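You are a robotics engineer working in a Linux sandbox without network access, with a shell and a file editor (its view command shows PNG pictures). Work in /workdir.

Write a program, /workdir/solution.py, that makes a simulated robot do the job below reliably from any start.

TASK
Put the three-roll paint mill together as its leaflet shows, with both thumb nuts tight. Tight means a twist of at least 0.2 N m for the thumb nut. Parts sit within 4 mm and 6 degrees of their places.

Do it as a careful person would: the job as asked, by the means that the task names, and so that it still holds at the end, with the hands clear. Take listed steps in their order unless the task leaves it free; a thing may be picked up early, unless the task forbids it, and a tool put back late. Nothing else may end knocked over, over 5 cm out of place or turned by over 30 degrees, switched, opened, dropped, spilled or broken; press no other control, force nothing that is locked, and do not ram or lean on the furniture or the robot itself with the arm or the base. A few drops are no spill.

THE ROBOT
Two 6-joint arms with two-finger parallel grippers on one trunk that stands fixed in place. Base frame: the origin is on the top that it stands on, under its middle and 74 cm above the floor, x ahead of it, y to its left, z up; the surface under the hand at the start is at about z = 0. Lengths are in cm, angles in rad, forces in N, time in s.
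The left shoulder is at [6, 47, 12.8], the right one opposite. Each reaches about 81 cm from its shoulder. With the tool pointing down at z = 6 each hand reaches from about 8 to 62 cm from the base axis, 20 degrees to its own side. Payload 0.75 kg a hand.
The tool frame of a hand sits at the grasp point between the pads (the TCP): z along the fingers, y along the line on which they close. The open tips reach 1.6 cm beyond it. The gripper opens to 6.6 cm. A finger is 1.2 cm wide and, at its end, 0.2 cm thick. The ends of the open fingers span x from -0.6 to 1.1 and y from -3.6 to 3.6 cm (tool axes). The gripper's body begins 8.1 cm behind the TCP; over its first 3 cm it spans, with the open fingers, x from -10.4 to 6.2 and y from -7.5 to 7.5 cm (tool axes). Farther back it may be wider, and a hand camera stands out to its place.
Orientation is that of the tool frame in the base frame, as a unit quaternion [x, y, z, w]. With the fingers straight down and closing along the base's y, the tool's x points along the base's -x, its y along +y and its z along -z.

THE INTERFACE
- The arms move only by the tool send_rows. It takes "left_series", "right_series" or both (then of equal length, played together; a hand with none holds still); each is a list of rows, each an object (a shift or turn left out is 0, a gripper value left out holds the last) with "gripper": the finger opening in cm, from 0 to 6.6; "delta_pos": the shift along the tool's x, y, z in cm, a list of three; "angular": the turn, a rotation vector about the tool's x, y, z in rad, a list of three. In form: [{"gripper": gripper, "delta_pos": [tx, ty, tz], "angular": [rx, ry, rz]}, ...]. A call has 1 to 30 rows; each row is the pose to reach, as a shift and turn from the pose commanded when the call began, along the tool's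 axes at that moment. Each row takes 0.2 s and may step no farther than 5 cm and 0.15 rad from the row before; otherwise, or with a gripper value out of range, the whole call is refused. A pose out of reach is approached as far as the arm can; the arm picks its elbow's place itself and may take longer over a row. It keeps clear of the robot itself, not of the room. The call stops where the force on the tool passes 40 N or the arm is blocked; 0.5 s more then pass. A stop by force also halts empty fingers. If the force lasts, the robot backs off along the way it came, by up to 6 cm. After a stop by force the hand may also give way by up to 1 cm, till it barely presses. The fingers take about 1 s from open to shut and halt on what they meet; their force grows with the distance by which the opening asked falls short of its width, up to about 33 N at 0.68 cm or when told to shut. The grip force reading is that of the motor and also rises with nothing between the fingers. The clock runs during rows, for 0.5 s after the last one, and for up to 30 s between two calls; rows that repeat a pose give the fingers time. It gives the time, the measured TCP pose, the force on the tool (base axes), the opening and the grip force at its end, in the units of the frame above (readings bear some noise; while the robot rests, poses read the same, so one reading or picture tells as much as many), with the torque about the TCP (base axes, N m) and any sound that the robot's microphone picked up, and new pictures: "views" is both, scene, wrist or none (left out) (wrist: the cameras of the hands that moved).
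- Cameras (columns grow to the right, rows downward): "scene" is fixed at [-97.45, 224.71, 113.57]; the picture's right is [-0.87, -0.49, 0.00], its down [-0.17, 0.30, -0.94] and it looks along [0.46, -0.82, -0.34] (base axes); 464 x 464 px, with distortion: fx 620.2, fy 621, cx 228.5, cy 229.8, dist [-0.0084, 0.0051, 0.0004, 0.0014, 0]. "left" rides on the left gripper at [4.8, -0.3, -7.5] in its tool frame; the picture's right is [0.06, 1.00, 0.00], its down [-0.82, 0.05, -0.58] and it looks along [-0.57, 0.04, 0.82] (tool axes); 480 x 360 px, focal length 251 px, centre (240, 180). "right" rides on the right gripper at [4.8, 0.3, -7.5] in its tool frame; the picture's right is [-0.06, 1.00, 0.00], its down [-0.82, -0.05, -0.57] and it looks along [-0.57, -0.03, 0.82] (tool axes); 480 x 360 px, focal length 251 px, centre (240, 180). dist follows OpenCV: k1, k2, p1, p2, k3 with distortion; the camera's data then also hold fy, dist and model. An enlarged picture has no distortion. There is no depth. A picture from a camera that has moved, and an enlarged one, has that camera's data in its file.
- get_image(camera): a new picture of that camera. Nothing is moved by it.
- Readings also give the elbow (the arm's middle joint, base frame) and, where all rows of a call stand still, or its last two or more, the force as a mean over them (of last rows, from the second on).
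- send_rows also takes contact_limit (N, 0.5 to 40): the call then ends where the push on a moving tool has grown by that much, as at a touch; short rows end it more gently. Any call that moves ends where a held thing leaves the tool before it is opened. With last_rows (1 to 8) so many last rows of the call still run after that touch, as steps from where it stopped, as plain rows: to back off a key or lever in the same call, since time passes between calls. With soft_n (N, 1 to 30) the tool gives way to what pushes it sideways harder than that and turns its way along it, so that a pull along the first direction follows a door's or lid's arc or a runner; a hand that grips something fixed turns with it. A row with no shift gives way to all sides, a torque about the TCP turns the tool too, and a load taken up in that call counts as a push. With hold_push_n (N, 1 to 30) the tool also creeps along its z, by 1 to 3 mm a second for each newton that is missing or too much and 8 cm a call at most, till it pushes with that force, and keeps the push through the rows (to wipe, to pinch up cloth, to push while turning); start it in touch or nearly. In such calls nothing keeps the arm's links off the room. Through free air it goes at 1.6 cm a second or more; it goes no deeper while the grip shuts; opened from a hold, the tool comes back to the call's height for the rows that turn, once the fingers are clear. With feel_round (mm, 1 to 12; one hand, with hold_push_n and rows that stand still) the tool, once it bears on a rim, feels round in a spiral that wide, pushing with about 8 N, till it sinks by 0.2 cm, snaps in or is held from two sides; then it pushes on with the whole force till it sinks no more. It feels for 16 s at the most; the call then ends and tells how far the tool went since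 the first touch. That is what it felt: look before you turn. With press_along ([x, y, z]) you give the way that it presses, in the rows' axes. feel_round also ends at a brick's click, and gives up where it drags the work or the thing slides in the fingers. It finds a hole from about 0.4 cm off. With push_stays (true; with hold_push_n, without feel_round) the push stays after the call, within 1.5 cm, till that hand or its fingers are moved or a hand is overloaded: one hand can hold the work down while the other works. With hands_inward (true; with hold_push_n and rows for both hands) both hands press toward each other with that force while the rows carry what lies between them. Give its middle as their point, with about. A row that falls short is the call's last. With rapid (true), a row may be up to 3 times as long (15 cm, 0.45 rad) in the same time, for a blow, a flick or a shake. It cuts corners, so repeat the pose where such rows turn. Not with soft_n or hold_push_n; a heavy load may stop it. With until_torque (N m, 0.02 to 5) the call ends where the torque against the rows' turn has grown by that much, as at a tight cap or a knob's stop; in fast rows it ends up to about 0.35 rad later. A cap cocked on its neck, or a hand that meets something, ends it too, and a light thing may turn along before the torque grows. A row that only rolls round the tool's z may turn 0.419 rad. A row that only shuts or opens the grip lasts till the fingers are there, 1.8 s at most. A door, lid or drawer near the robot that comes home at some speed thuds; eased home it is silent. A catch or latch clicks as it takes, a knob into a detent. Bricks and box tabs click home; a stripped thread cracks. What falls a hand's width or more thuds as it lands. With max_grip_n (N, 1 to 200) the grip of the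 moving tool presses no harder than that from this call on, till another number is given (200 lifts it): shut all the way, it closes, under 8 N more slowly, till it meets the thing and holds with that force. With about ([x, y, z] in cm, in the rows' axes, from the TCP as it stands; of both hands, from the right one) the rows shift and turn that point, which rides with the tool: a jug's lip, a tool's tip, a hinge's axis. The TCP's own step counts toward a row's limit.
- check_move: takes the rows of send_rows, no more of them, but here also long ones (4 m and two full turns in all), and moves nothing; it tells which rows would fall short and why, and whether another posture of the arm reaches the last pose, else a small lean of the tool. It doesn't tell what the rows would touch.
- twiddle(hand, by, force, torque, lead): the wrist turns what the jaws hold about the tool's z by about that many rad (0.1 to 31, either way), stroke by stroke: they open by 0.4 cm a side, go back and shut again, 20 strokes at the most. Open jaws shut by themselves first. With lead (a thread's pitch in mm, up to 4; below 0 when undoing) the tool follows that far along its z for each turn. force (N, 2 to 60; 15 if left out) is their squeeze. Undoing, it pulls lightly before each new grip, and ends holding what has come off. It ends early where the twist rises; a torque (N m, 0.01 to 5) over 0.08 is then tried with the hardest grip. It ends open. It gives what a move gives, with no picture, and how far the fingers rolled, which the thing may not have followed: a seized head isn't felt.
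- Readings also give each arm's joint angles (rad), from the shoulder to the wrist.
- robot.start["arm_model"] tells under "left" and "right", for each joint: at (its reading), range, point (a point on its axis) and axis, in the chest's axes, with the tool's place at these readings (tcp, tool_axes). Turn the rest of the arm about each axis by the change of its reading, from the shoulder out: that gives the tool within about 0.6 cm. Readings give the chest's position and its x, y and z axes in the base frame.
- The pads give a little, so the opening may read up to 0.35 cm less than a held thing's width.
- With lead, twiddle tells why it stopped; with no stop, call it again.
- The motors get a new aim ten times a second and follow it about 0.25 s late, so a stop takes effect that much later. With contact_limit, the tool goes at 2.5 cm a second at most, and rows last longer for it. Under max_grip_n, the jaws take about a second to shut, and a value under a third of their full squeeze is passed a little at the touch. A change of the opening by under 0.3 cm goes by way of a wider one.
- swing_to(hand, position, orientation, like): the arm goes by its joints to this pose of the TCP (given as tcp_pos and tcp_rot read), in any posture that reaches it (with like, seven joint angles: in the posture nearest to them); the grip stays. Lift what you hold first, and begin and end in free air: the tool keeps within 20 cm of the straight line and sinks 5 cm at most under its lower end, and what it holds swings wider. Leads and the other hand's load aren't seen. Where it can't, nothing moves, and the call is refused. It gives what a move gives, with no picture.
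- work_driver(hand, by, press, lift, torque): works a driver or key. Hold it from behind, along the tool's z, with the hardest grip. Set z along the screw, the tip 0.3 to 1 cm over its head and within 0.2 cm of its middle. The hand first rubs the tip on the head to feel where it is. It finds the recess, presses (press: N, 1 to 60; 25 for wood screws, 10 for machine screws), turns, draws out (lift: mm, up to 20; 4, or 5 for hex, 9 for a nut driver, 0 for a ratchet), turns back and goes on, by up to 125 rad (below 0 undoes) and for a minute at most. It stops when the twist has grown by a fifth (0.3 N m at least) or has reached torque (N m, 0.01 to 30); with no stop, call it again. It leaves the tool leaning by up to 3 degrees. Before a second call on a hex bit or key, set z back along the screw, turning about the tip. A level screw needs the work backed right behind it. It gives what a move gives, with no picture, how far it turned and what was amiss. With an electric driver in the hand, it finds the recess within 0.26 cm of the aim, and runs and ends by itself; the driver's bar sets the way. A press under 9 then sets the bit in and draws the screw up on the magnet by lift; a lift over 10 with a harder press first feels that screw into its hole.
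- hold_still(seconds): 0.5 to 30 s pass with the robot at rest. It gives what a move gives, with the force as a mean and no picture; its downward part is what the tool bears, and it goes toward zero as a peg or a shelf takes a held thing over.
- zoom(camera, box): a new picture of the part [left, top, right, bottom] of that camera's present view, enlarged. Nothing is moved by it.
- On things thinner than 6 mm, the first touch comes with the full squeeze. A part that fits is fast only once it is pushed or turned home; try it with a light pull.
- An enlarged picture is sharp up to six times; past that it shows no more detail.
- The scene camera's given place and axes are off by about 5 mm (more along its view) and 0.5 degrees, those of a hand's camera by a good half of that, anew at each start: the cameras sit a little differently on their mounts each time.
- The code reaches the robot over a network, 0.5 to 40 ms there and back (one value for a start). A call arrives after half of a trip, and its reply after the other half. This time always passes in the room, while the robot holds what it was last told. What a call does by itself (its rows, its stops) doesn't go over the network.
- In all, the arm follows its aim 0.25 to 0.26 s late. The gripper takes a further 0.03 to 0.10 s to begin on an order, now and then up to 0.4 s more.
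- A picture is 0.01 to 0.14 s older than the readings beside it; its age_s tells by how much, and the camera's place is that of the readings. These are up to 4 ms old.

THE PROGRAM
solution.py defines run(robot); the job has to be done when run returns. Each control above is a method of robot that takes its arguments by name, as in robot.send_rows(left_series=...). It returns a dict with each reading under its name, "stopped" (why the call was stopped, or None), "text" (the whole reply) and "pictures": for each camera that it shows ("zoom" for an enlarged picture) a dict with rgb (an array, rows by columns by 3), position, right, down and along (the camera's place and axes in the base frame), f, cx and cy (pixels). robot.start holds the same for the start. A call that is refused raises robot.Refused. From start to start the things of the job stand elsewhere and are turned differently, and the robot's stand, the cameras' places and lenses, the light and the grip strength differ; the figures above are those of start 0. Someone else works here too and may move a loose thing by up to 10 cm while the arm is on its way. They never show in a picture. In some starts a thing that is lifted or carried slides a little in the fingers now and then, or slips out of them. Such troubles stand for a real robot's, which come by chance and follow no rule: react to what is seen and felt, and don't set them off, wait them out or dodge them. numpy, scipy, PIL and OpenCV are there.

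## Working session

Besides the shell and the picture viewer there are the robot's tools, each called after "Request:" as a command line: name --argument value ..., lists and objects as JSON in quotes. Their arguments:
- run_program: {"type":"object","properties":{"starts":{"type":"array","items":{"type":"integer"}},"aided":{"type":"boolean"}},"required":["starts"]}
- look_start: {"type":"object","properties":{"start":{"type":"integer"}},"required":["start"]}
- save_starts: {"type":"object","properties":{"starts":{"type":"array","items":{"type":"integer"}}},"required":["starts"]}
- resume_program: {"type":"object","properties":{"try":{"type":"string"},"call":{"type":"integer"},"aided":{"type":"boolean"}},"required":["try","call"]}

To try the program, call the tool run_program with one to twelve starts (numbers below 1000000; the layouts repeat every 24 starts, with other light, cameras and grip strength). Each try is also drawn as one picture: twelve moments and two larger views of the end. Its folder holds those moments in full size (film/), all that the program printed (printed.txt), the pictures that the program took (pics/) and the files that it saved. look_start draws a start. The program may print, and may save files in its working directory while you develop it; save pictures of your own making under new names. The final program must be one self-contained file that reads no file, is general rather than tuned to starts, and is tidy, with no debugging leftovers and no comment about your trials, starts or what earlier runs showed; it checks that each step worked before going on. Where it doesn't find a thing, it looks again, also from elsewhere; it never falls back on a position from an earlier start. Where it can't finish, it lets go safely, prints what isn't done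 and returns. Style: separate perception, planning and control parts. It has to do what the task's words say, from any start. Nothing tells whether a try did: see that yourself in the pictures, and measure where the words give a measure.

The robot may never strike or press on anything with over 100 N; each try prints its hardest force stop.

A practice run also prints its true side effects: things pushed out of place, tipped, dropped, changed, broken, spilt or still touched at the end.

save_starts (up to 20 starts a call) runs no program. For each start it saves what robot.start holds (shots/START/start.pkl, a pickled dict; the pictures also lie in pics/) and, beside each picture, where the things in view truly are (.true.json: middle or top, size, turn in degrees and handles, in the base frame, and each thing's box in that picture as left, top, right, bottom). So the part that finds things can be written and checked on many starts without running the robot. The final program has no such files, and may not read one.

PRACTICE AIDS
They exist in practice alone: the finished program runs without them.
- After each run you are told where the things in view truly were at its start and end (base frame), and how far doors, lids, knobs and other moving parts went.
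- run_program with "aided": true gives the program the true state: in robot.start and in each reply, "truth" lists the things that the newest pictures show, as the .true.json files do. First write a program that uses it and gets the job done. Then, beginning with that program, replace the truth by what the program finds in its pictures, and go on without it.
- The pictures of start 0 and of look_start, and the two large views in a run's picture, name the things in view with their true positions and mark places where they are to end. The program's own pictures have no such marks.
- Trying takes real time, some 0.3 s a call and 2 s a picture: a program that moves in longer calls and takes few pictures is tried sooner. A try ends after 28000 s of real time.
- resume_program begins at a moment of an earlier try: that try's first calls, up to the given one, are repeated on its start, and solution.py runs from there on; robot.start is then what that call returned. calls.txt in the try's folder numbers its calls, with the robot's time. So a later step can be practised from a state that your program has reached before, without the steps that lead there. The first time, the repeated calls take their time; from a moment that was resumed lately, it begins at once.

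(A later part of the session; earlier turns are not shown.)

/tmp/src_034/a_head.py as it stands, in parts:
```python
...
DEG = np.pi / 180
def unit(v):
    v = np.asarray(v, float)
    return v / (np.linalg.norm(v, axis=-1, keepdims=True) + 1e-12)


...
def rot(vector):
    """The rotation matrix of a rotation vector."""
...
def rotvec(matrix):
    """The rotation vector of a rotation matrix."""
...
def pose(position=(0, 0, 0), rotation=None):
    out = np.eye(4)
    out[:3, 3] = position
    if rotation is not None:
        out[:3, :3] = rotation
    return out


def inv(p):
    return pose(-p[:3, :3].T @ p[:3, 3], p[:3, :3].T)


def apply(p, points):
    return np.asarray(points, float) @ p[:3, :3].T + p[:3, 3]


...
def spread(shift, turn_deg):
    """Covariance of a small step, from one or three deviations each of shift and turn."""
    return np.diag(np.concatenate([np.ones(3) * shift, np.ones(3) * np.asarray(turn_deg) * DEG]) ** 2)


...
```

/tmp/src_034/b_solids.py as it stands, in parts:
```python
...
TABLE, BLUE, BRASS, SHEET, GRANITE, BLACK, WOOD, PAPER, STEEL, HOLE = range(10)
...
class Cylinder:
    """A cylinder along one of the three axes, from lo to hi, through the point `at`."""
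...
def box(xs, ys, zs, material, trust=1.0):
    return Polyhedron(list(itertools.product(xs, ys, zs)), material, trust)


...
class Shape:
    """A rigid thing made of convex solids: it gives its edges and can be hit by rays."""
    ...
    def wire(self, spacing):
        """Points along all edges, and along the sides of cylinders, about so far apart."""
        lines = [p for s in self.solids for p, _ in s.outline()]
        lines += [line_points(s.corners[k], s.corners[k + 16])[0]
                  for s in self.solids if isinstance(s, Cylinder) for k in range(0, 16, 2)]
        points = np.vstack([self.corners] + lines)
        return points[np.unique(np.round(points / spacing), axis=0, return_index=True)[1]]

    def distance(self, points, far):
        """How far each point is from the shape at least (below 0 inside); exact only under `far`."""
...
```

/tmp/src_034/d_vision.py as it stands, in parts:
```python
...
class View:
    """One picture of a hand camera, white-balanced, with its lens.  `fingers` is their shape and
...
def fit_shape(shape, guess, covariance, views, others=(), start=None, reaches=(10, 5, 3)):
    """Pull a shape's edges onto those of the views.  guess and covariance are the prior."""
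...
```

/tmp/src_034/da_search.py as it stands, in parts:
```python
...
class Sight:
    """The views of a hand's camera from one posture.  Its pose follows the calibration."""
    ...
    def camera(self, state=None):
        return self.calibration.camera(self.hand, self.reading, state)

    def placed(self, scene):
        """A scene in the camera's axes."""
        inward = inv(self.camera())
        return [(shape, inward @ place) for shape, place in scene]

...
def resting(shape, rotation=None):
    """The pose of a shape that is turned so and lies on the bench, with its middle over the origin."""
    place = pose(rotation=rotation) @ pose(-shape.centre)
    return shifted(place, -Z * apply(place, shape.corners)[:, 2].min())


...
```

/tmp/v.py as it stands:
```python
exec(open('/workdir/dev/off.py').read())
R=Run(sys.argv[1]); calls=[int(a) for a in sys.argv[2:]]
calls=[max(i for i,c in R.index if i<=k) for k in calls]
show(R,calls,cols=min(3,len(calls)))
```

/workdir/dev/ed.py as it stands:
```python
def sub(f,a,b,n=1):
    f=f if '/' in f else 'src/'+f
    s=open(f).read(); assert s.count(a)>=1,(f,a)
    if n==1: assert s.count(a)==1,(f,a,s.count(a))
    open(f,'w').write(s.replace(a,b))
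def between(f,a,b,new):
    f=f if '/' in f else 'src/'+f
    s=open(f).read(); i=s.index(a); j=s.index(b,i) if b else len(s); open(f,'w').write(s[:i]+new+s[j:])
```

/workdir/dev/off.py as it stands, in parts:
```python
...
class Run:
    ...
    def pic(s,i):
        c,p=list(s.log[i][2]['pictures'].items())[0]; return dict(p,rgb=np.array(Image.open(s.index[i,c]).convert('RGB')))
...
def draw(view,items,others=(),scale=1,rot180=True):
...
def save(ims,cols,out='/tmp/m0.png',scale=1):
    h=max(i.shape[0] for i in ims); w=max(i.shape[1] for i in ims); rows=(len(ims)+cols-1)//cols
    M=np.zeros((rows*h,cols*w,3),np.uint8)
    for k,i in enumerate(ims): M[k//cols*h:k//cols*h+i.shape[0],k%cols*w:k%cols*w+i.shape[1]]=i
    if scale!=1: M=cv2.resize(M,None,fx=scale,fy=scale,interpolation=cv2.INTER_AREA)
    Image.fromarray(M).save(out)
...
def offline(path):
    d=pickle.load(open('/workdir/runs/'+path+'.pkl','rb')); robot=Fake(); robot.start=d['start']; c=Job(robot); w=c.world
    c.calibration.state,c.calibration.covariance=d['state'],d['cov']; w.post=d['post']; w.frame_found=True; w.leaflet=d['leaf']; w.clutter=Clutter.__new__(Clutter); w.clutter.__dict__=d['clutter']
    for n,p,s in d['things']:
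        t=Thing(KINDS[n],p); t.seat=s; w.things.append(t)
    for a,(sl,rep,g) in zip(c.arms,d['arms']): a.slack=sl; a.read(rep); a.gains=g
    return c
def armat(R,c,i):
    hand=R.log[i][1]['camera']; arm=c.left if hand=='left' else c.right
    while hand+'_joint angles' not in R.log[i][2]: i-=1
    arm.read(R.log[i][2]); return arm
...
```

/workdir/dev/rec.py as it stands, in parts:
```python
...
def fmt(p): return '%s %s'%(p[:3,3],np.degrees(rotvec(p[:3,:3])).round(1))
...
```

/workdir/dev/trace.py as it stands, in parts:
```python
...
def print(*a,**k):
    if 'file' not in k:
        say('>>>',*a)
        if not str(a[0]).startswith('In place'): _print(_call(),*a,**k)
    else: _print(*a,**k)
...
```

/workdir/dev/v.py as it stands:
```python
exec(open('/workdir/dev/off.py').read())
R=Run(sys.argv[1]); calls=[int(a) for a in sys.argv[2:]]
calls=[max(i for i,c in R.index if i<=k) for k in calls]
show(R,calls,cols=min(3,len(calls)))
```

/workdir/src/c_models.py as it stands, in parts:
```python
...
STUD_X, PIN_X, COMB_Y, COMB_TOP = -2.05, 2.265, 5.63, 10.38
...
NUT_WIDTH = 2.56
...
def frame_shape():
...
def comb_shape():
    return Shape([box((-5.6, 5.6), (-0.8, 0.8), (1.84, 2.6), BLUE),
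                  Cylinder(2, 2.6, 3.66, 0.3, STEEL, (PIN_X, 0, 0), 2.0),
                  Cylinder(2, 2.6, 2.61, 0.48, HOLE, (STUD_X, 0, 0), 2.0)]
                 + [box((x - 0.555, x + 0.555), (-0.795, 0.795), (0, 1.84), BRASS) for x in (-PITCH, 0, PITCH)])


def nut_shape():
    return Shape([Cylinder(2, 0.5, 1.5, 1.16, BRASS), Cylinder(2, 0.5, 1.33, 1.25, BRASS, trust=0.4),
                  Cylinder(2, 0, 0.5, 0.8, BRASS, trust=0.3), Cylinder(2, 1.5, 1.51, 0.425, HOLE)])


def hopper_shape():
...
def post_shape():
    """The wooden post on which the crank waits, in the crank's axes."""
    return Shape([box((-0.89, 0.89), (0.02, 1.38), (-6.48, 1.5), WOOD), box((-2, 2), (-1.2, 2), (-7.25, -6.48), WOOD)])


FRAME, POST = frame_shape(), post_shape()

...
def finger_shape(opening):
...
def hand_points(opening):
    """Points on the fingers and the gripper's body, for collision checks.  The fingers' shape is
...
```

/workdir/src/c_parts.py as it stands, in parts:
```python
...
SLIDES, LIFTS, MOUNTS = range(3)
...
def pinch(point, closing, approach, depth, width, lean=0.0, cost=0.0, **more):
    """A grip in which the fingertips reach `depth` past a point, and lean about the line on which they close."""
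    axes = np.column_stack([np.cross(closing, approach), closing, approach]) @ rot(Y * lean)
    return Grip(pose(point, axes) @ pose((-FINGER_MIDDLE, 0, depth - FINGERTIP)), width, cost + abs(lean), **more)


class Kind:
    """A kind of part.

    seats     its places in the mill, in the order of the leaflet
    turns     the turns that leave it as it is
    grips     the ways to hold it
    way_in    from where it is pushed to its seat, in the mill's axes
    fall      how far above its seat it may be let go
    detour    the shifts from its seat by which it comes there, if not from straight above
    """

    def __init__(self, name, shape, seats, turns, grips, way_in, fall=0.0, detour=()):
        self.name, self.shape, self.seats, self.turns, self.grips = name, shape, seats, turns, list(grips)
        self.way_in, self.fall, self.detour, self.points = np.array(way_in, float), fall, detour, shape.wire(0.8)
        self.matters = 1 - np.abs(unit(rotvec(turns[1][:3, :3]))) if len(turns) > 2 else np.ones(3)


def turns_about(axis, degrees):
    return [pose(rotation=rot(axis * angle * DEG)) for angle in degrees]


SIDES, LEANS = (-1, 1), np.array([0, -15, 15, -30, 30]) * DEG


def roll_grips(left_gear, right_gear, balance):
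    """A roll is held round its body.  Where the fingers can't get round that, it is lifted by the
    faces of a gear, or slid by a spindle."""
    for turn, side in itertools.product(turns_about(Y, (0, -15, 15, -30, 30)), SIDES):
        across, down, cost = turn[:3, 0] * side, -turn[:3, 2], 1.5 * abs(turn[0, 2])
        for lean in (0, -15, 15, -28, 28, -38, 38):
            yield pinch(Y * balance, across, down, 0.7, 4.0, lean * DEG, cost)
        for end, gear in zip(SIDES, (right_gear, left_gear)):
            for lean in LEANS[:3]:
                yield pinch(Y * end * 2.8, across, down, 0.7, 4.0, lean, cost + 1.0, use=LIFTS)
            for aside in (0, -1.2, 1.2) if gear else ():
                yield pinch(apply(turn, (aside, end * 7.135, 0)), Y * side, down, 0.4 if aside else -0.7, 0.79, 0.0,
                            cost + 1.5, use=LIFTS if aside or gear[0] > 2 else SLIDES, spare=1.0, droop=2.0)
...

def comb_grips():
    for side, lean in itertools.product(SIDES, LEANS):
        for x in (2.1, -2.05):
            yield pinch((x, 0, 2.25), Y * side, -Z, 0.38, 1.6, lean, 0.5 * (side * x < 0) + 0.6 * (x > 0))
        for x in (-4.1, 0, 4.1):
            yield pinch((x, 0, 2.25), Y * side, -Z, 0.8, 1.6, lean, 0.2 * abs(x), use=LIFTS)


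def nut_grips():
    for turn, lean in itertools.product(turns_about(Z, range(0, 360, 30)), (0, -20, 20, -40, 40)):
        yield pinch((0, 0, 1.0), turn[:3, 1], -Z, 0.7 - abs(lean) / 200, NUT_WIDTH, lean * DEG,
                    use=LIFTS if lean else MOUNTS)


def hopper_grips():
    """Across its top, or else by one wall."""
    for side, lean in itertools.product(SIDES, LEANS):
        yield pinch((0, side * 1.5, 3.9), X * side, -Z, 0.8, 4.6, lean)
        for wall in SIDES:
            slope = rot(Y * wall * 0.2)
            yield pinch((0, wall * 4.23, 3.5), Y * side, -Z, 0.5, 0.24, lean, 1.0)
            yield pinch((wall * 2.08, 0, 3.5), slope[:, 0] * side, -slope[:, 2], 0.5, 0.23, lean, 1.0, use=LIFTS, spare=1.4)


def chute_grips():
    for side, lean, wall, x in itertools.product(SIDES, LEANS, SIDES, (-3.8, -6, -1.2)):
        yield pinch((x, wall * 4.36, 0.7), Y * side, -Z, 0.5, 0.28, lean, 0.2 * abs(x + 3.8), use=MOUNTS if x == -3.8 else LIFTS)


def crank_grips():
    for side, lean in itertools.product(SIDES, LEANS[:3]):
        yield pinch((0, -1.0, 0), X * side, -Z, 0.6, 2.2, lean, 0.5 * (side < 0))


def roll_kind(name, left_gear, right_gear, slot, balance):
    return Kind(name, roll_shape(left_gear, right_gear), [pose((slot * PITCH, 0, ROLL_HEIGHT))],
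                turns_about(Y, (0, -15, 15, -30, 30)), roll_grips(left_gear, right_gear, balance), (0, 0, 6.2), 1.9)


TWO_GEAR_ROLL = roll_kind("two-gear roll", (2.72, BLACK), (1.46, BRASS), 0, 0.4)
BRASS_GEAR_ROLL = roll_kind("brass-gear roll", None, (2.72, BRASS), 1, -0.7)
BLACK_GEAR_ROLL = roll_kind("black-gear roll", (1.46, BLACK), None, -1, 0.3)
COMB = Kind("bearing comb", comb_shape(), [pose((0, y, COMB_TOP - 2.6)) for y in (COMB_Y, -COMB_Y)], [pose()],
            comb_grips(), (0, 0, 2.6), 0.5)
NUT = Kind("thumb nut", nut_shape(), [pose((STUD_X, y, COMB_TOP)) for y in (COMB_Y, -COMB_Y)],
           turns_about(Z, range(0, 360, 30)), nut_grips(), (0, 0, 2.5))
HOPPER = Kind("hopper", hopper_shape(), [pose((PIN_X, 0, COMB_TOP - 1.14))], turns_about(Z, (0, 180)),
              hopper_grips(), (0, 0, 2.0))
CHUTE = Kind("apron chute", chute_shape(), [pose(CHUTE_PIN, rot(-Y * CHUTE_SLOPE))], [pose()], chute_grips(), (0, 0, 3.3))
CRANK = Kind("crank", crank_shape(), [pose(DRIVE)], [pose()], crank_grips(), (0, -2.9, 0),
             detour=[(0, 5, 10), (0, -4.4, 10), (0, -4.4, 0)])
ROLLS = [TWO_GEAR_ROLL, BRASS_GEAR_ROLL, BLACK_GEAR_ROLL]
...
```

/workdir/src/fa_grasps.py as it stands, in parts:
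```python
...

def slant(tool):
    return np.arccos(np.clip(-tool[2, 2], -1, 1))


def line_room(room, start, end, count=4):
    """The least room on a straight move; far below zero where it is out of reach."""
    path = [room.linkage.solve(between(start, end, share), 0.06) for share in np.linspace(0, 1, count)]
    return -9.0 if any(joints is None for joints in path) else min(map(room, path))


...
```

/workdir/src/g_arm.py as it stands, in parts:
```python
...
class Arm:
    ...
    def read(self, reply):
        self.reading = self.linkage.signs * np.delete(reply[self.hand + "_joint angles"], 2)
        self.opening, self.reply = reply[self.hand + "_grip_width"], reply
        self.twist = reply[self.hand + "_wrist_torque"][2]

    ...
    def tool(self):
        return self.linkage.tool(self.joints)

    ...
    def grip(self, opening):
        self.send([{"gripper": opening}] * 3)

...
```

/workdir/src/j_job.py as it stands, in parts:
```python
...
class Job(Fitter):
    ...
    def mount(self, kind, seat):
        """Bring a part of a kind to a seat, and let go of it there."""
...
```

```bash
cd /workdir && cut -c1-260 runs/039_start10/trace.txt | grep -v "frame" | sed -n 15,48p; python3 - <<'EOF'
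import pickle
log,_=pickle.load(open('/workdir/runs/039_start10/log.pkl','rb'))
for i,(n,kw,r) in enumerate(log):
    if 586<=i+432<=598 and n=='send_rows' and 'right_series' in kw: print(i+432,len(kw['right_series']),kw['right_series'][0].get('gripper'),r['right_grip_width'],r['right_gripper_force'],r['right_tcp_pos'],r['right_wrist_force'],(r['stopped'] or '')[:40],[(t['centre'],t['tilt']) for t in r.get('truth') or [] if 'nut' in t['name']])
EOF
python3 dev/v.py 039_start10 148 153 171 174 177 183
```

```text
490    measure s0.68 n170 d[-0.04  0.04  0.89] [0.2 0.9 0. ] a1.00 [30.84  1.79 12.03] y-120 true [31.3, 1.6, 12.0] y-64 t0
490    misfit left 0.89 across 0.06 angle 0.9
500    stroke h0.6 q6 2.42 [-0.19  0.01 -0.3 ] w 2.28 T 0.12 [4.9, -9.0, 0.1]
509    stroke h0.6 q6 2.41 [ 0.   -0.04  0.09] w 2.43 T 0.09 [4.2, -9.8, -0.1]
518    stroke h0.6 q6 2.41 [-0.04 -0.02  0.19] w 2.28 T 0.07 [3.8, -6.7, 2.5]
527    stroke h0.6 q6 2.42 [-0.07  0.01  0.08] w 2.43 T 0.13 [0.2, -2.0, -0.2]
537    stroke h0.6 q6 2.42 [ 0.1  -0.06 -0.18] w 2.28 T 0.1 [6.9, -13.6, -1.6]
546    stroke h0.6 q6 2.42 [-0.04 -0.03  0.06] w 2.43 T 0.05 [2.2, -6.2, -0.6]
553    STOP stopped in row 16 (left hand): the torque grew by the amount [4.4, -6.5, 6.4]
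553    stroke h0.6 q6 -0.91 [ 0.24 -0.04  0.16] w 2.28 T -0.24 [4.4, -6.5, 6.4]
559   tightness 0.32 [(0.23, 2.28), (0.3, 2.28), (0.35, 2.28), (0.38, 2.31), (0.39, 2.31), (0.41, 2.34)]
567    measure s0.71 n162 d[-0.02  0.07  0.11] [ 0.1 -0.1  0. ] a1.00 [30.85  1.81 11.25] y-120 true [31.3, 1.6, 11.3] y-127 t0
567    misfit left 0.11 across 0.07 angle 0.1
567 >>> In place: thumb nut
567 CHECKPOINT 6 call 567
575   refind thumb nut True m0.78 [ 24.6  -37.85   0.91] y-89 moved 0.2 true [25.2, -38.3, 0.8] y168 t0
575    misfit left -10.23 across 28.99 angle 0.7
575 TAKE thumb nut right slant 0 at [0.  0.  0.3] open 4.5600000000000005 cost 0.1 out [[0.0, 0.0, 5.0]]
580    measure s0.71 n176 d[ 0.19 -0.14  0.05] [-0.2  0.2  0. ] a0.98 [ 24.78 -37.99   0.95] y-89 true [25.2, -38.3, 0.8] y168 t0
583    measure s0.65 n197 d[ 0.05 -0.05 -0.  ] [ 0.  0. -0.] a0.98 [ 24.83 -38.04   0.95] y-89 true [25.2, -38.3, 0.8] y168 t0
594 >>> Trouble: the fingers read 0.0 cm, which is not the thumb nut
595 >>> Trouble: stopped in row 2 (right hand): the held thing left the tool
607   refind thumb nut False m0.00 [ 24.71 -37.89   5.95] y-90 moved 0.0 true [23.4, -37.0, 1.2] y-116 t90
611   refind thumb nut False m0.00 [ 24.71 -37.89   5.95] y-90 moved 0.0 true [23.4, -37.0, 1.2] y-116 t90
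615   refind thumb nut False m0.00 [ 24.71 -37.89   5.95] y-90 moved 0.0 true [23.4, -37.0, 1.2] y-116 t90
615 >>> Trouble: the thumb nut is not where it was
653 SURVEY [('crank', [33.0, -33.0, 5.0]), ('apron', [63.0, -39.0, 1.0]), ('hoppe', [42.0, -21.0, 2.0])] [32.85 -3.9  -0.01]
688 SURVEY [('crank', [33.0, -34.0, 5.0]), ('apron', [62.0, -39.0, 1.0]), ('hoppe', [41.0, -21.0, 2.0])] [32.85 -3.9  -0.01]
721 SURVEY [('crank', [33.0, -33.0, 5.0]), ('apron', [63.0, -39.0, 1.0]), ('hoppe', [41.0, -21.0, 2.0])] [32.85 -3.9  -0.01]
721 >>> Trouble: no thumb nut is to be seen
721 >>> K); c.finish()
                         ~~~~~~~~^^
  File "solution.py", line 2262, in finish
    self.persist(self.fill, kind, seat)
586 2 None 4.59 0.1 [24.82, -38.49, 3.6] [-3.4, 0.3, -0.2]  [([31.3, 1.6, 11.3], 0), ([25.2, -38.3, 0.8], 0)]
587 2 None 4.59 0.0 [25.14, -38.36, 3.91] [0.0, 1.0, -3.5]  [([31.3, 1.6, 11.3], 0), ([25.2, -38.3, 0.8], 0)]
588 2 None 4.59 0.2 [24.99, -38.53, 3.56] [-4.1, -2.5, -0.3]  [([31.3, 1.6, 11.3], 0), ([25.2, -38.3, 0.8], 0)]
589 2 None 4.59 0.2 [24.99, -38.34, 3.81] [-0.1, -0.3, -3.3]  [([31.3, 1.6, 11.3], 0), ([25.2, -38.3, 0.8], 0)]
590 5 None 4.59 0.0 [25.2, -38.41, 1.97] [0.0, 1.3, 3.2]  [([31.3, 1.6, 11.3], 0), ([25.2, -38.3, 0.8], 0)]
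591 2 None 4.59 0.1 [25.17, -38.4, 1.95] [1.5, -0.2, 2.9]  [([31.3, 1.6, 11.3], 0), ([25.2, -38.3, 0.8], 0)]
592 2 None 4.59 0.2 [24.92, -38.33, 1.87] [1.7, -1.2, 0.7]  [([31.3, 1.6, 11.3], 0), ([25.2, -38.3, 0.8], 0)]
593 3 0 2.31 25.1 [24.84, -38.37, 1.87] [1.9, 0.0, 2.4]  [([31.3, 1.6, 11.3], 0), ([25.0, -38.2, 0.8], 0)]
594 8 None 0.0 4.2 [24.86, -38.31, 6.81] [-1.0, 0.7, -3.1]  [([31.3, 1.6, 11.3], 0), ([23.4, -37.0, 1.2], 89)]
597 3 3.06 3.09 0.1 [24.9, -38.33, 6.82] [-2.0, -0.6, 0.4]  [([31.3, 1.6, 11.3], 0), ([23.4, -37.0, 1.2], 90)]
598 3 None 3.09 0.0 [24.55, -38.52, 8.36] [-0.3, 0.4, -4.7]  [([31.3, 1.6, 11.3], 0), ([23.4, -37.0, 1.2], 90)]
```

View /tmp/m0.png

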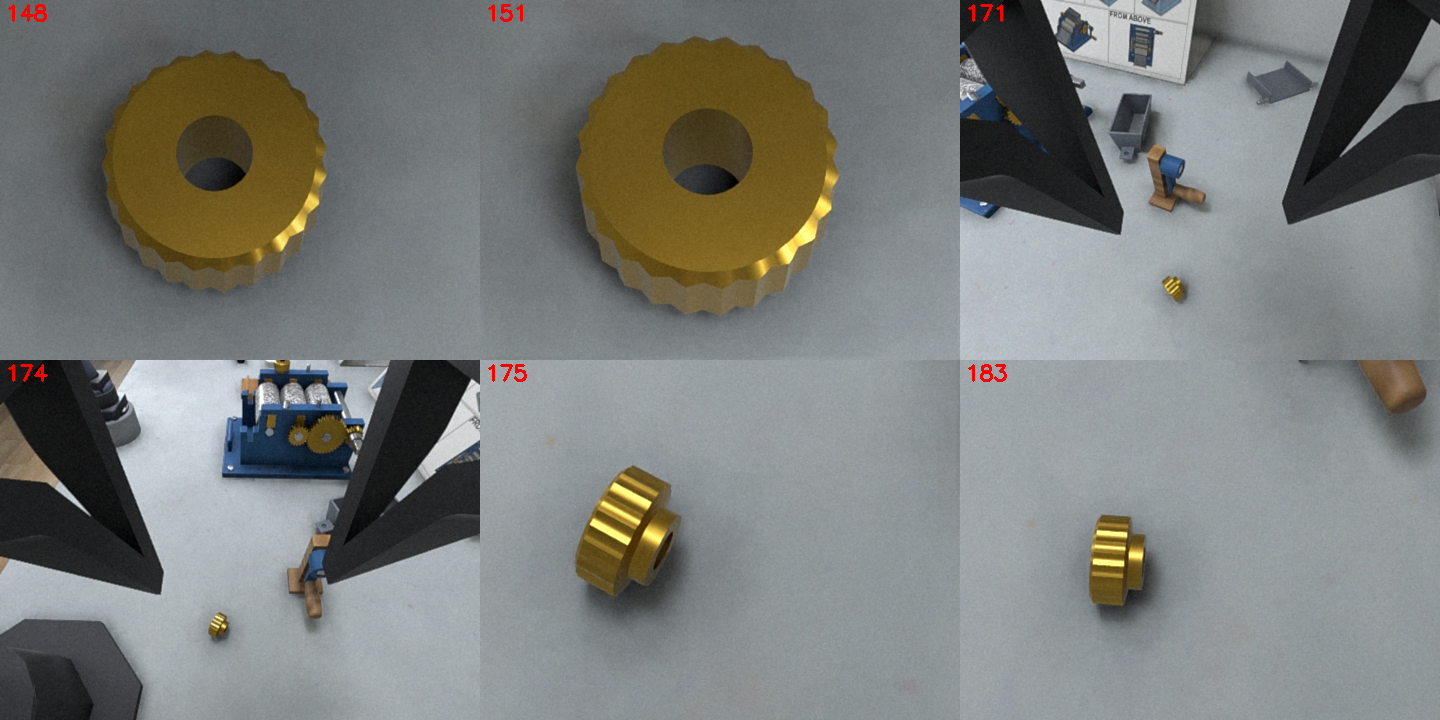

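```bash
cd /workdir && cat dev/surv.py; sed -n 1,30p dev/plan_all.py; cat > /tmp/r2.py <<'EOF'
exec(open('/workdir/dev/off.py').read())
R=Run('036_start5'); c=offline('036_start5/ck0')
def sight(i):
    arm=armat(R,c,i); v=View(R.pic(i),arm.gains,(finger_shape(round(arm.opening,1)),inv(c.calibration.mount(arm.hand)))); return Sight(arm.hand,arm.reading,c.calibration,v)
S=[sight(i) for i in (70,76,80,103,108,176)]
rolls=[(35.2,17.7)]*3+[(38.9,17.8)]*2+[(38.9,17.35)]
def rack(p): return Shape([box((-p[0],p[0]),(-p[1],p[1]),(0,p[2]),WOOD)]+[box((x*p[4]-p[5],x*p[4]+p[5]),(-p[1],p[1]),(p[2],p[3]),WOOD,0.5) for x in np.arange(-2.5,3)])
def score(p,show=False):
    sh=rack(p); t=0; ims=[]
    for s,xy in zip(S,rolls):
        o=s.placed([(TWO_GEAR_ROLL.shape,pose((*xy,3.38),rot(Z*0.01)))]); g=inv(s.camera())@pose((35.15,17.75,0))
        f=fit_shape(sh,g,spread((0.3,0.3,0.1),(0.5,0.5,2)),s.views,o,reaches=(7,4,3)); t+=f.score
        if show: ims.append(draw(s.views[0],[(sh,f.place)],o)); print(f.score,fmt(s.camera()@f.place))
    if show: save(ims,3)
    return t/len(S)
p=np.array([10.4,3.55,1.3,1.9,3.62,0.3]); best=score(p)
for step in (0.2,0.1,0.05):
  for _ in range(2):
    for k in range(6):
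        for d in (step,-step):
            q=p.copy(); q[k]+=d*(0.3 if k>=4 else 1); s=score(q)
            if s>best: p,best=q,s
print(p,best); score(p,True)
EOF
python3 /tmp/r2.py; python3 -c "import scipy;print(scipy.__version__)"
```

```text
exec(open('/workdir/dev/off.py').read())
def load_survey(name):
    R=Run(name); st=R.reply(0); cal=Calibration(st,('left','right')); c=[n for n in R.notes if n[1]=='cal'][0][2]
    cal.state,cal.covariance=c['state'],c['cov']; gains={h:white_balance([R.pic(i) for i,hh,_ in c['sights'] if hh==h]) for h in('left','right')}
    S=[Sight(h,rd,cal,View(R.pic(i),gains[h],(finger_shape(6.6),inv(cal.mount(h))))) for i,h,rd in c['sights']]
    w=World(cal); w.frame_found=True
    return R,w,S,c['truth']
def true_leaflet(R):
    L=min([t for _,_,r in R.log for t in r.get('truth') or [] if t['name']=='leaflet'],key=lambda t:t['centre'][1])
    return pose(L['centre'],rot(Z*np.radians(L['yaw']+90)))@pose(-LEAFLET.centre)
exec(open('/workdir/dev/surv.py').read())
class R0:
    def __init__(s,st): s.start=st
def surveyed(n):
    f=f'/tmp/w{n}.pkl'; R,w,S,T=load_survey('025_start'+n); c=Cell(R0(R.reply(0))); c.calibration.state=w.calibration.state; w=c.world; w.frame_found=True
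    if not os.path.exists(f):
        c.survey(S); pickle.dump(([(t.kind.name,t.place) for t in w.things],w.post,w.leaflet,w.clutter.__dict__),open(f,'wb'))
    th,w.post,w.leaflet,cd=pickle.load(open(f,'rb')); w.things=[Thing(KINDS[k],p) for k,p in th]; w.clutter=Clutter.__new__(Clutter); w.clutter.__dict__=cd
    return c,w,T
def desc(w,th,tr):
    t=tr.take; tool=th.place@t.grip.tool; P=apply(tool,hand_points(round(t.opening,1))); cd=w.clutter.distance(P).min()
    return '%s%d/%d%s%s%s%s'%(t.arm.hand[0],np.degrees(slant(tool)),np.degrees(slant((tr.seat if tr.seat is not None else tr.place)@t.grip.tool)),'s%.1f'%tr.short if tr.short else '','' if t.cost<0.1 else '!%.1f'%t.cost,'c%.1f'%cd if cd<0.6 else '','w' if len(t.way_out)>1 and th.kind is not CRANK else '')
if __name__=='__main__' and 'plan_all' in sys.argv[0]:
  for n in sys.argv[1:]:
    c,w,T=surveyed(n); out=[]; t0=time.time()
    for th in w.loose():
        if on_frame(w,th):
            tr=plan_relay(w,c.arms,th,th.kind.seats[0])
            if tr is None:
                tr=plan_slide(w,c.arms,th); out.append('SLIDE:'+(desc(w,th,tr)+str((tr.place-th.place)[:2,3].round(1))+'%d'%((heading(tr.place)-heading(th.place))/DEG) if tr else 'NONE'))
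                if tr: th.place=tr.place; tr=plan_relay(w,c.arms,th,th.kind.seats[0])
            out.append('CLEAR:'+(desc(w,th,tr)+str(tr.place[:2,3].round()) if tr else 'NONE'))
            if tr: th.place=tr.place
    for k in LEAFLET_ORDER:
        for seat in k.seats:
            ths=w.loose(k); trs=[(plan_transfer(w,c.arms,th,seat),th) for th in ths]; trs=[x for x in trs if x[0]] or trs
            tr,th=trs[0]
            if tr is None:
                tr=plan_relay(w,c.arms,th,seat)
                if tr is None: out.append('NONE:%s%s'%(k.name,th.place[:2,3].round())); th.seat=seat; continue
[10.4   3.55  1.25  1.85  3.58  0.3 ] 0.8693187161569808
0.9314549246442871 [35.14 17.76  0.27] [0.  0.4 0.1]
0.9180836766438016 [35.2  17.75  0.19] [0.1 0.2 0. ]
0.8227528418030288 [35.17 17.69  0.2 ] [0.  0.3 0.1]
0.7464318922960778 [35.3  17.75  0.19] [ 0.1 -0.1  0.2]
0.8250314127961131 [35.26 17.72  0.17] [0.1 0.  0.2]
0.9721575487585765 [35.27 17.53  0.23] [-0.1  0.2  0.1]
1.16.1
```

```bash
cd /workdir && cp -r src /tmp/src_039 && python3 - <<'EOF'
exec(open('dev/ed.py').read())
# ---- models
sub('c_models.py','''Cylinder(2, 0, 0.5, 0.8, BRASS, trust=0.3), Cylinder(2, 1.5, 1.51, 0.425, HOLE)])''','''Cylinder(2, 0, 0.5, 0.8, BRASS, trust=0.6), Cylinder(2, -0.01, 1.51, 0.425, HOLE)])''')
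sub('c_models.py','''FRAME, POST = frame_shape(), post_shape()''','''def rack_shape():
    """The ribbed board that rolls may lie on."""
    return Shape([box((-10.4, 10.4), (-3.55, 3.55), (0, 1.4), WOOD)]
                 + [box((x - 0.3, x + 0.3), (-3.55, 3.55), (1.4, 2.05), WOOD, 0.5) for x in np.linspace(-9, 9, 6)])


FRAME, POST, RACK = frame_shape(), post_shape(), rack_shape()''')
between('c_parts.py','class Kind:','def turns_about','''class Kind:
    """A kind of part.

    seats     its places in the mill, in the order of the leaflet
    turns     the turns that leave it as it is
    grips     the ways to hold it
    way_in    from where it is pushed to its seat, in the mill's axes
    fall      how far above its seat it may be let go
    detour    the shifts from its seat by which it comes there, if not from straight above
    rests     lists of the turns in which it can lie on the bench, by rank: it can be mounted from
              those of the first list, and be turned from each rank to the one before
    """

    def __init__(self, name, shape, seats, turns, grips, way_in, fall=0.0, detour=(), rests=([pose()],)):
        self.name, self.shape, self.seats, self.turns, self.grips = name, shape, seats, turns, list(grips)
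        self.way_in, self.fall, self.detour, self.rests = np.array(way_in, float), fall, detour, rests
        self.points = shape.wire(0.8)
        self.matters = 1 - np.abs(unit(rotvec(turns[1][:3, :3]))) if len(turns) > 2 else np.ones(3)

    def rank(self, place):
        """The rank of the rest that a pose is nearest to."""
        return np.argmax([max((rest @ turn)[2, :3] @ place[2, :3] for rest in rests for turn in self.turns)
                          for rests in self.rests])

    def rest_for(self, grip, rank):
        """The rest of a rank in which the tool is most upright with this grip."""
        return min((rest @ turn for rest in self.rests[rank] for turn in self.turns),
                   key=lambda rest: slant(rest @ grip.tool))


def slant(tool):
    """How far the tool's axis is from pointing straight down."""
    return np.arccos(np.clip(-tool[2, 2], -1, 1))


''')
between('fa_grasps.py','def slant(tool)','def line_room','')
between('c_parts.py','def comb_grips','def chute_grips','''def comb_grips():
    """Across its bar.  On its side it is held from bar to block, or turned up by its middle block."""
    for side, lean in itertools.product(SIDES, LEANS):
        for x in (2.1, -2.05):
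            yield pinch((x, 0, 2.25), Y * side, -Z, 0.38, 1.6, lean, 0.5 * (side * x < 0) + 0.6 * (x > 0))
        for x in (-4.1, 0, 4.1):
            yield pinch((x, 0, 2.25), Y * side, -Z, 0.8, 1.6, lean, 0.2 * abs(x), use=LIFTS)
        for flank in SIDES:
            yield pinch((0, 0, 1.3), Z * side, -Y * flank, 0.3, 2.6, lean, use=LIFTS)
    for flank in SIDES:
        for side, angle, y in ((flank, 62, 0.4), (-flank, 54, 0.38)):
            yield pinch((0, flank * y, 0.6), X * side, -rot(-X * flank * angle * DEG)[:, 2], 0, 1.11, use=LIFTS, spare=1.4)


def nut_grips():
    for turn, side, (lean, depth) in itertools.product(
            turns_about(Z, range(0, 360, 30)), SIDES,
            ((0, 0.7), (20, 0.6), (40, 0.5), (52, 0.45), (90, 0.5), (128, 0.15), (142, 0.15), (180, 0.25))):
        if lean % 180 or side > 0:
            yield pinch((0, 0, 1.0), turn[:3, 1], -turn[:3, :3] @ rot(Y * side * lean * DEG)[:, 2], depth, NUT_WIDTH,
                        use=LIFTS if lean else MOUNTS)


def hopper_grips():
    """Across its top, or else by one wall.  It is turned by an end wall."""
    for side, lean in itertools.product(SIDES, LEANS):
        yield pinch((0, side * 1.5, 3.9), X * side, -Z, 0.8, 4.6, lean)
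        for wall in SIDES:
            along, _, up = rot(Y * wall * 0.2).T
            yield pinch((0, wall * 4.23, 3.5), Y * side, -Z, 0.5, 0.24, lean, 1.0)
            yield pinch((wall * 2.08, 0, 3.5), along * side, -up, 0.5, 0.23, lean, 1.0, use=LIFTS, spare=1.4)
            yield pinch((wall * 1.9, 0, 2.0), up * side, -along * wall, 0.7, 4.08, lean, use=LIFTS)
    for side, wall, flank in itertools.product(SIDES, SIDES, SIDES):
        for x, z, angle in ((0.9, 3.6, 40), (0.35, 0.3, 132), (0, 0.3, 180)):
            yield pinch((-flank * x, wall * 4.23, z), Y * side, -rot(Y * flank * angle * DEG)[:, 2], 0.4, 0.24, 0.0, 1.0,
                        use=LIFTS, spare=1.4)


''')
between('c_parts.py','def crank_grips','def roll_kind','''def crank_grips():
    """Across its hub.  On its side it is turned on to the hub's inner face by its handle."""
    for side in SIDES:
        for lean in LEANS[:3]:
            yield pinch((0, -1.0, 0), X * side, -Z, 0.6, 2.2, lean, 0.5 * (side < 0))
        for angle in (40, 48, 90):
            yield pinch((0, -1.25, 0), X * side, -rot(X * angle * DEG)[:, 2], 0.55, 2.2, 0.0, 0.8,
                        use=MOUNTS if angle < 90 else LIFTS)
        for flank, angle in itertools.product(SIDES, (38, 52, 90)):
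            yield pinch((0, -2.0, -4.43), Z * side, rot(Z * flank * angle * DEG)[:, 1], 0.35, 1.54, use=LIFTS, spare=1.4)


''')
between('c_parts.py','COMB = Kind(','CHUTE = Kind','''COMB = Kind("bearing comb", comb_shape(), [pose((0, y, COMB_TOP - 2.6)) for y in (COMB_Y, -COMB_Y)], [pose()],
            comb_grips(), (0, 0, 2.6), 0.5, rests=([pose()], turns_about(X, (90, -90))))
NUT = Kind("thumb nut", nut_shape(), [pose((STUD_X, y, COMB_TOP)) for y in (COMB_Y, -COMB_Y)],
           turns_about(Z, range(0, 360, 30)), nut_grips(), (0, 0, 2.5),
           rests=[turns_about(Y, [angle]) for angle in (0, 90, 180)])
HOPPER = Kind("hopper", hopper_shape(), [pose((PIN_X, 0, COMB_TOP - 1.14))], turns_about(Z, (0, 180)),
              hopper_grips(), (0, 0, 2.0), rests=[turns_about(Y, [angle]) for angle in (0, 78.5, 180)])
''')
sub('c_parts.py','''detour=[(0, 5, 10), (0, -4.4, 10), (0, -4.4, 0)])''','''detour=[(0, 5, 10), (0, -4.4, 10), (0, -4.4, 0)], rests=(turns_about(X, [-87]), turns_about(Y, (86, -86))))''')
EOF
cat > /tmp/g1.py <<'EOF'
exec(open('/workdir/dev/off.py').read())
for k in (COMB,NUT,HOPPER,CRANK):
    seen=set()
    for g in k.grips:
        P=apply(g.tool,hand_points(round(g.width+0.5,1))); f=finger_shape(round(g.width+0.5,1)); F=f.wire(0.1); F=F[F[:,2]>-2.5]; F[:,1]=0.9*F[:,1]+0.05*(g.width+0.5)*np.sign(F[:,1])
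        d=k.shape.distance(apply(g.tool,F),3).min()
        info=[]
        for r in range(len(k.rests)):
            rest=resting(k.shape,k.rest_for(g,r)[:3,:3]); t=rest@g.tool
            if slant(t)<1.15: info.append((r,int(round(slant(t)/DEG)),round(apply(rest,P)[:,2].min(),2)))
        key=(g.use,round(g.width,2),round(d,2),tuple(info))
        if key not in seen and (len(info)>1 or d<0.1 or info and info[0][0]>0 or k is CRANK): print(k.name,key,apply(g.tool,(0.5,0,1.6)).round(2))
        seen.add(key)
EOF
python3 /tmp/g1.py | sed 's/np.float64//g'
```

```text
bearing comb (1, 2.6, (0.22), ((1, 0, (0.5)),)) [0.1 0.3 1.3]
bearing comb (1, 2.6, (0.22), ((1, 15, (0.36)),)) [0.02 0.32 1.3 ]
bearing comb (1, 2.6, (0.22), ((1, 15, (0.41)),)) [0.17 0.26 1.3 ]
bearing comb (1, 2.6, (0.22), ((1, 30, (0.25)),)) [-0.06  0.31  1.3 ]
bearing comb (1, 2.6, (0.22), ((1, 30, (0.34)),)) [0.24 0.21 1.3 ]
bearing comb (1, 1.11, (0.06), ((0, 62, (-0.34)), (1, 28, (1.01)))) [ 0.   -0.45  0.51]
bearing comb (1, 1.11, (0.01), ((0, 54, (-1.87)), (1, 36, (0.84)))) [ 0.   -0.32  0.68]
thumb nut (1, 2.56, (0.27), ((0, 40, (0.25)), (1, 50, (-0.48)))) [0.24 0.   0.55]
thumb nut (1, 2.56, (0.27), ((0, 52, (0.28)), (1, 38, (0.65)))) [0.29 0.   0.64]
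thumb nut (1, 2.56, (0.3), ((1, 0, (0.75)),)) [0.5 0.  0.9]
thumb nut (1, 2.56, (0.27), ((1, 38, (0.77)), (2, 52, (-1.52)))) [0.18 0.   1.01]
thumb nut (1, 2.56, (0.27), ((1, 52, (0.7)), (2, 38, (0.15)))) [0.17 0.   1.06]
thumb nut (1, 2.56, (0.27), ((0, 40, (0.37)), (1, 50, (0.48)))) [-0.4   0.    0.68]
thumb nut (1, 2.56, (0.27), ((0, 52, (-1.21)), (1, 38, (0.54)))) [-0.42  0.    0.8 ]
thumb nut (1, 2.56, (0.27), ((1, 38, (0.89)), (2, 52, (-0.04)))) [-0.06  0.    1.17]
thumb nut (1, 2.56, (0.27), ((1, 52, (-0.78)), (2, 38, (0.03)))) [-0.01  0.    1.18]
thumb nut (1, 2.56, (0.27), ((2, 0, (0.26)),)) [0.1  0.   1.25]
thumb nut (1, 2.56, (0.25), ((0, 40, (0.25)), (1, 50, (-0.49)))) [0.21 0.12 0.55]
thumb nut (1, 2.56, (0.25), ((0, 52, (0.28)), (1, 38, (0.64)))) [0.25 0.15 0.64]
thumb nut (1, 2.56, (0.3), ((1, 0, (0.74)),)) [0.43 0.25 0.9 ]
thumb nut (1, 2.56, (0.25), ((1, 38, (0.76)), (2, 52, (-1.52)))) [0.16 0.09 1.01]
thumb nut (1, 2.56, (0.25), ((1, 52, (0.69)), (2, 38, (0.15)))) [0.15 0.09 1.06]
thumb nut (1, 2.56, (0.25), ((0, 40, (0.37)), (1, 50, (0.47)))) [-0.34 -0.2   0.68]
thumb nut (1, 2.56, (0.25), ((0, 52, (-1.21)), (1, 38, (0.53)))) [-0.36 -0.21  0.8 ]
thumb nut (1, 2.56, (0.25), ((1, 38, (0.87)), (2, 52, (-0.04)))) [-0.05 -0.03  1.17]
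thumb nut (1, 2.56, (0.25), ((1, 52, (-0.79)), (2, 38, (0.03)))) [-0.01 -0.01  1.18]
thumb nut (1, 2.56, (0.25), ((2, 0, (0.26)),)) [0.09 0.05 1.25]
hopper (1, 4.08, (0.19), ((1, 23, (2.19)),)) [-1.21 -0.1   2.14]
hopper (2, 0.24, (0.21), ((0, 15, (2.87)), (1, 63, (-3.0)))) [-0.03 -4.23  2.99]
hopper (1, 4.08, (0.19), ((1, 27, (2.07)),)) [-1.21  0.08  2.14]
hopper (2, 0.24, (0.21), ((0, 15, (2.91)), (1, 63, (0.72)))) [ 0.23 -4.23  3.04]
hopper (1, 4.08, (0.17), ((1, 27, (2.12)),)) [-1.26 -0.28  2.13]
hopper (2, 0.24, (0.21), ((0, 30, (2.78)), (1, 48, (0.82)))) [-0.16 -4.23  3.02]
hopper (1, 4.08, (0.17), ((1, 37, (2.01)),)) [-1.26  0.26  2.13]
hopper (2, 0.24, (0.19), ((0, 30, (2.87)), (1, 48, (1.39)))) [ 0.34 -4.23  3.12]
hopper (1, 4.08, (0.16), ((1, 37, (2.09)),)) [-1.35 -0.44  2.11]
hopper (1, 0.24, (0.21), ((0, 40, (3.04)), (1, 39, (0.62)))) [ 1.23 -4.23  3.36]
hopper (1, 0.24, (-0.02), ((1, 54, (-1.4)), (2, 48, (3.0)))) [ 0.58 -4.23  0.64]
hopper (1, 0.24, (0.21), ((2, 0, (3.3)),)) [-0.1  -4.23  0.7 ]
hopper (1, 0.24, (0.21), ((0, 40, (2.92)), (1, 39, (0.73)))) [-1.08 -4.23  3.23]
hopper (1, 0.24, (-0.09), ((1, 54, (0.47)), (2, 48, (2.56)))) [-0.71 -4.23  0.49]
crank (2, 2.2, (0.26), ()) [ 0.  -1.1 -0.6]
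crank (2, 2.2, (0.25), ()) [ 0.   -0.94 -0.61]
crank (2, 2.2, (0.22), ((0, 47, (0.32)),)) [ 0.   -0.97 -0.49]
crank (2, 2.2, (0.22), ((0, 39, (0.63)),)) [ 0.   -0.91 -0.44]
crank (1, 2.2, (0.22), ((0, 3, (0.73)),)) [ 0.  -0.7 -0.1]
crank (1, 1.54, (0.2), ((0, 38, (1.25)), (1, 52, (0.05)))) [ 0.29 -1.79 -4.43]
crank (1, 1.54, (0.2), ((0, 52, (-0.48)), (1, 38, (0.09)))) [ 0.34 -1.86 -4.43]
crank (1, 1.54, (0.21), ((1, 4, (0.37)),)) [ 0.35 -2.1  -4.43]
crank (1, 1.54, (0.2), ((0, 38, (1.14)), (1, 52, (-1.56)))) [-0.14 -1.66 -4.43]
crank (1, 1.54, (0.2), ((0, 52, (1.1)), (1, 38, (0.2)))) [-0.21 -1.71 -4.43]
crank (1, 1.54, (0.22), ((1, 4, (0.37)),)) [-0.35 -1.9  -4.43]
crank (2, 2.2, (0.22), ((0, 47, (0.51)),)) [ 0.   -0.82 -0.36]
crank (2, 2.2, (0.22), ((0, 39, (0.51)),)) [ 0.   -0.77 -0.29]
crank (1, 2.2, (0.22), ((0, 3, (0.74)),)) [ 0.  -0.7  0.1]
```

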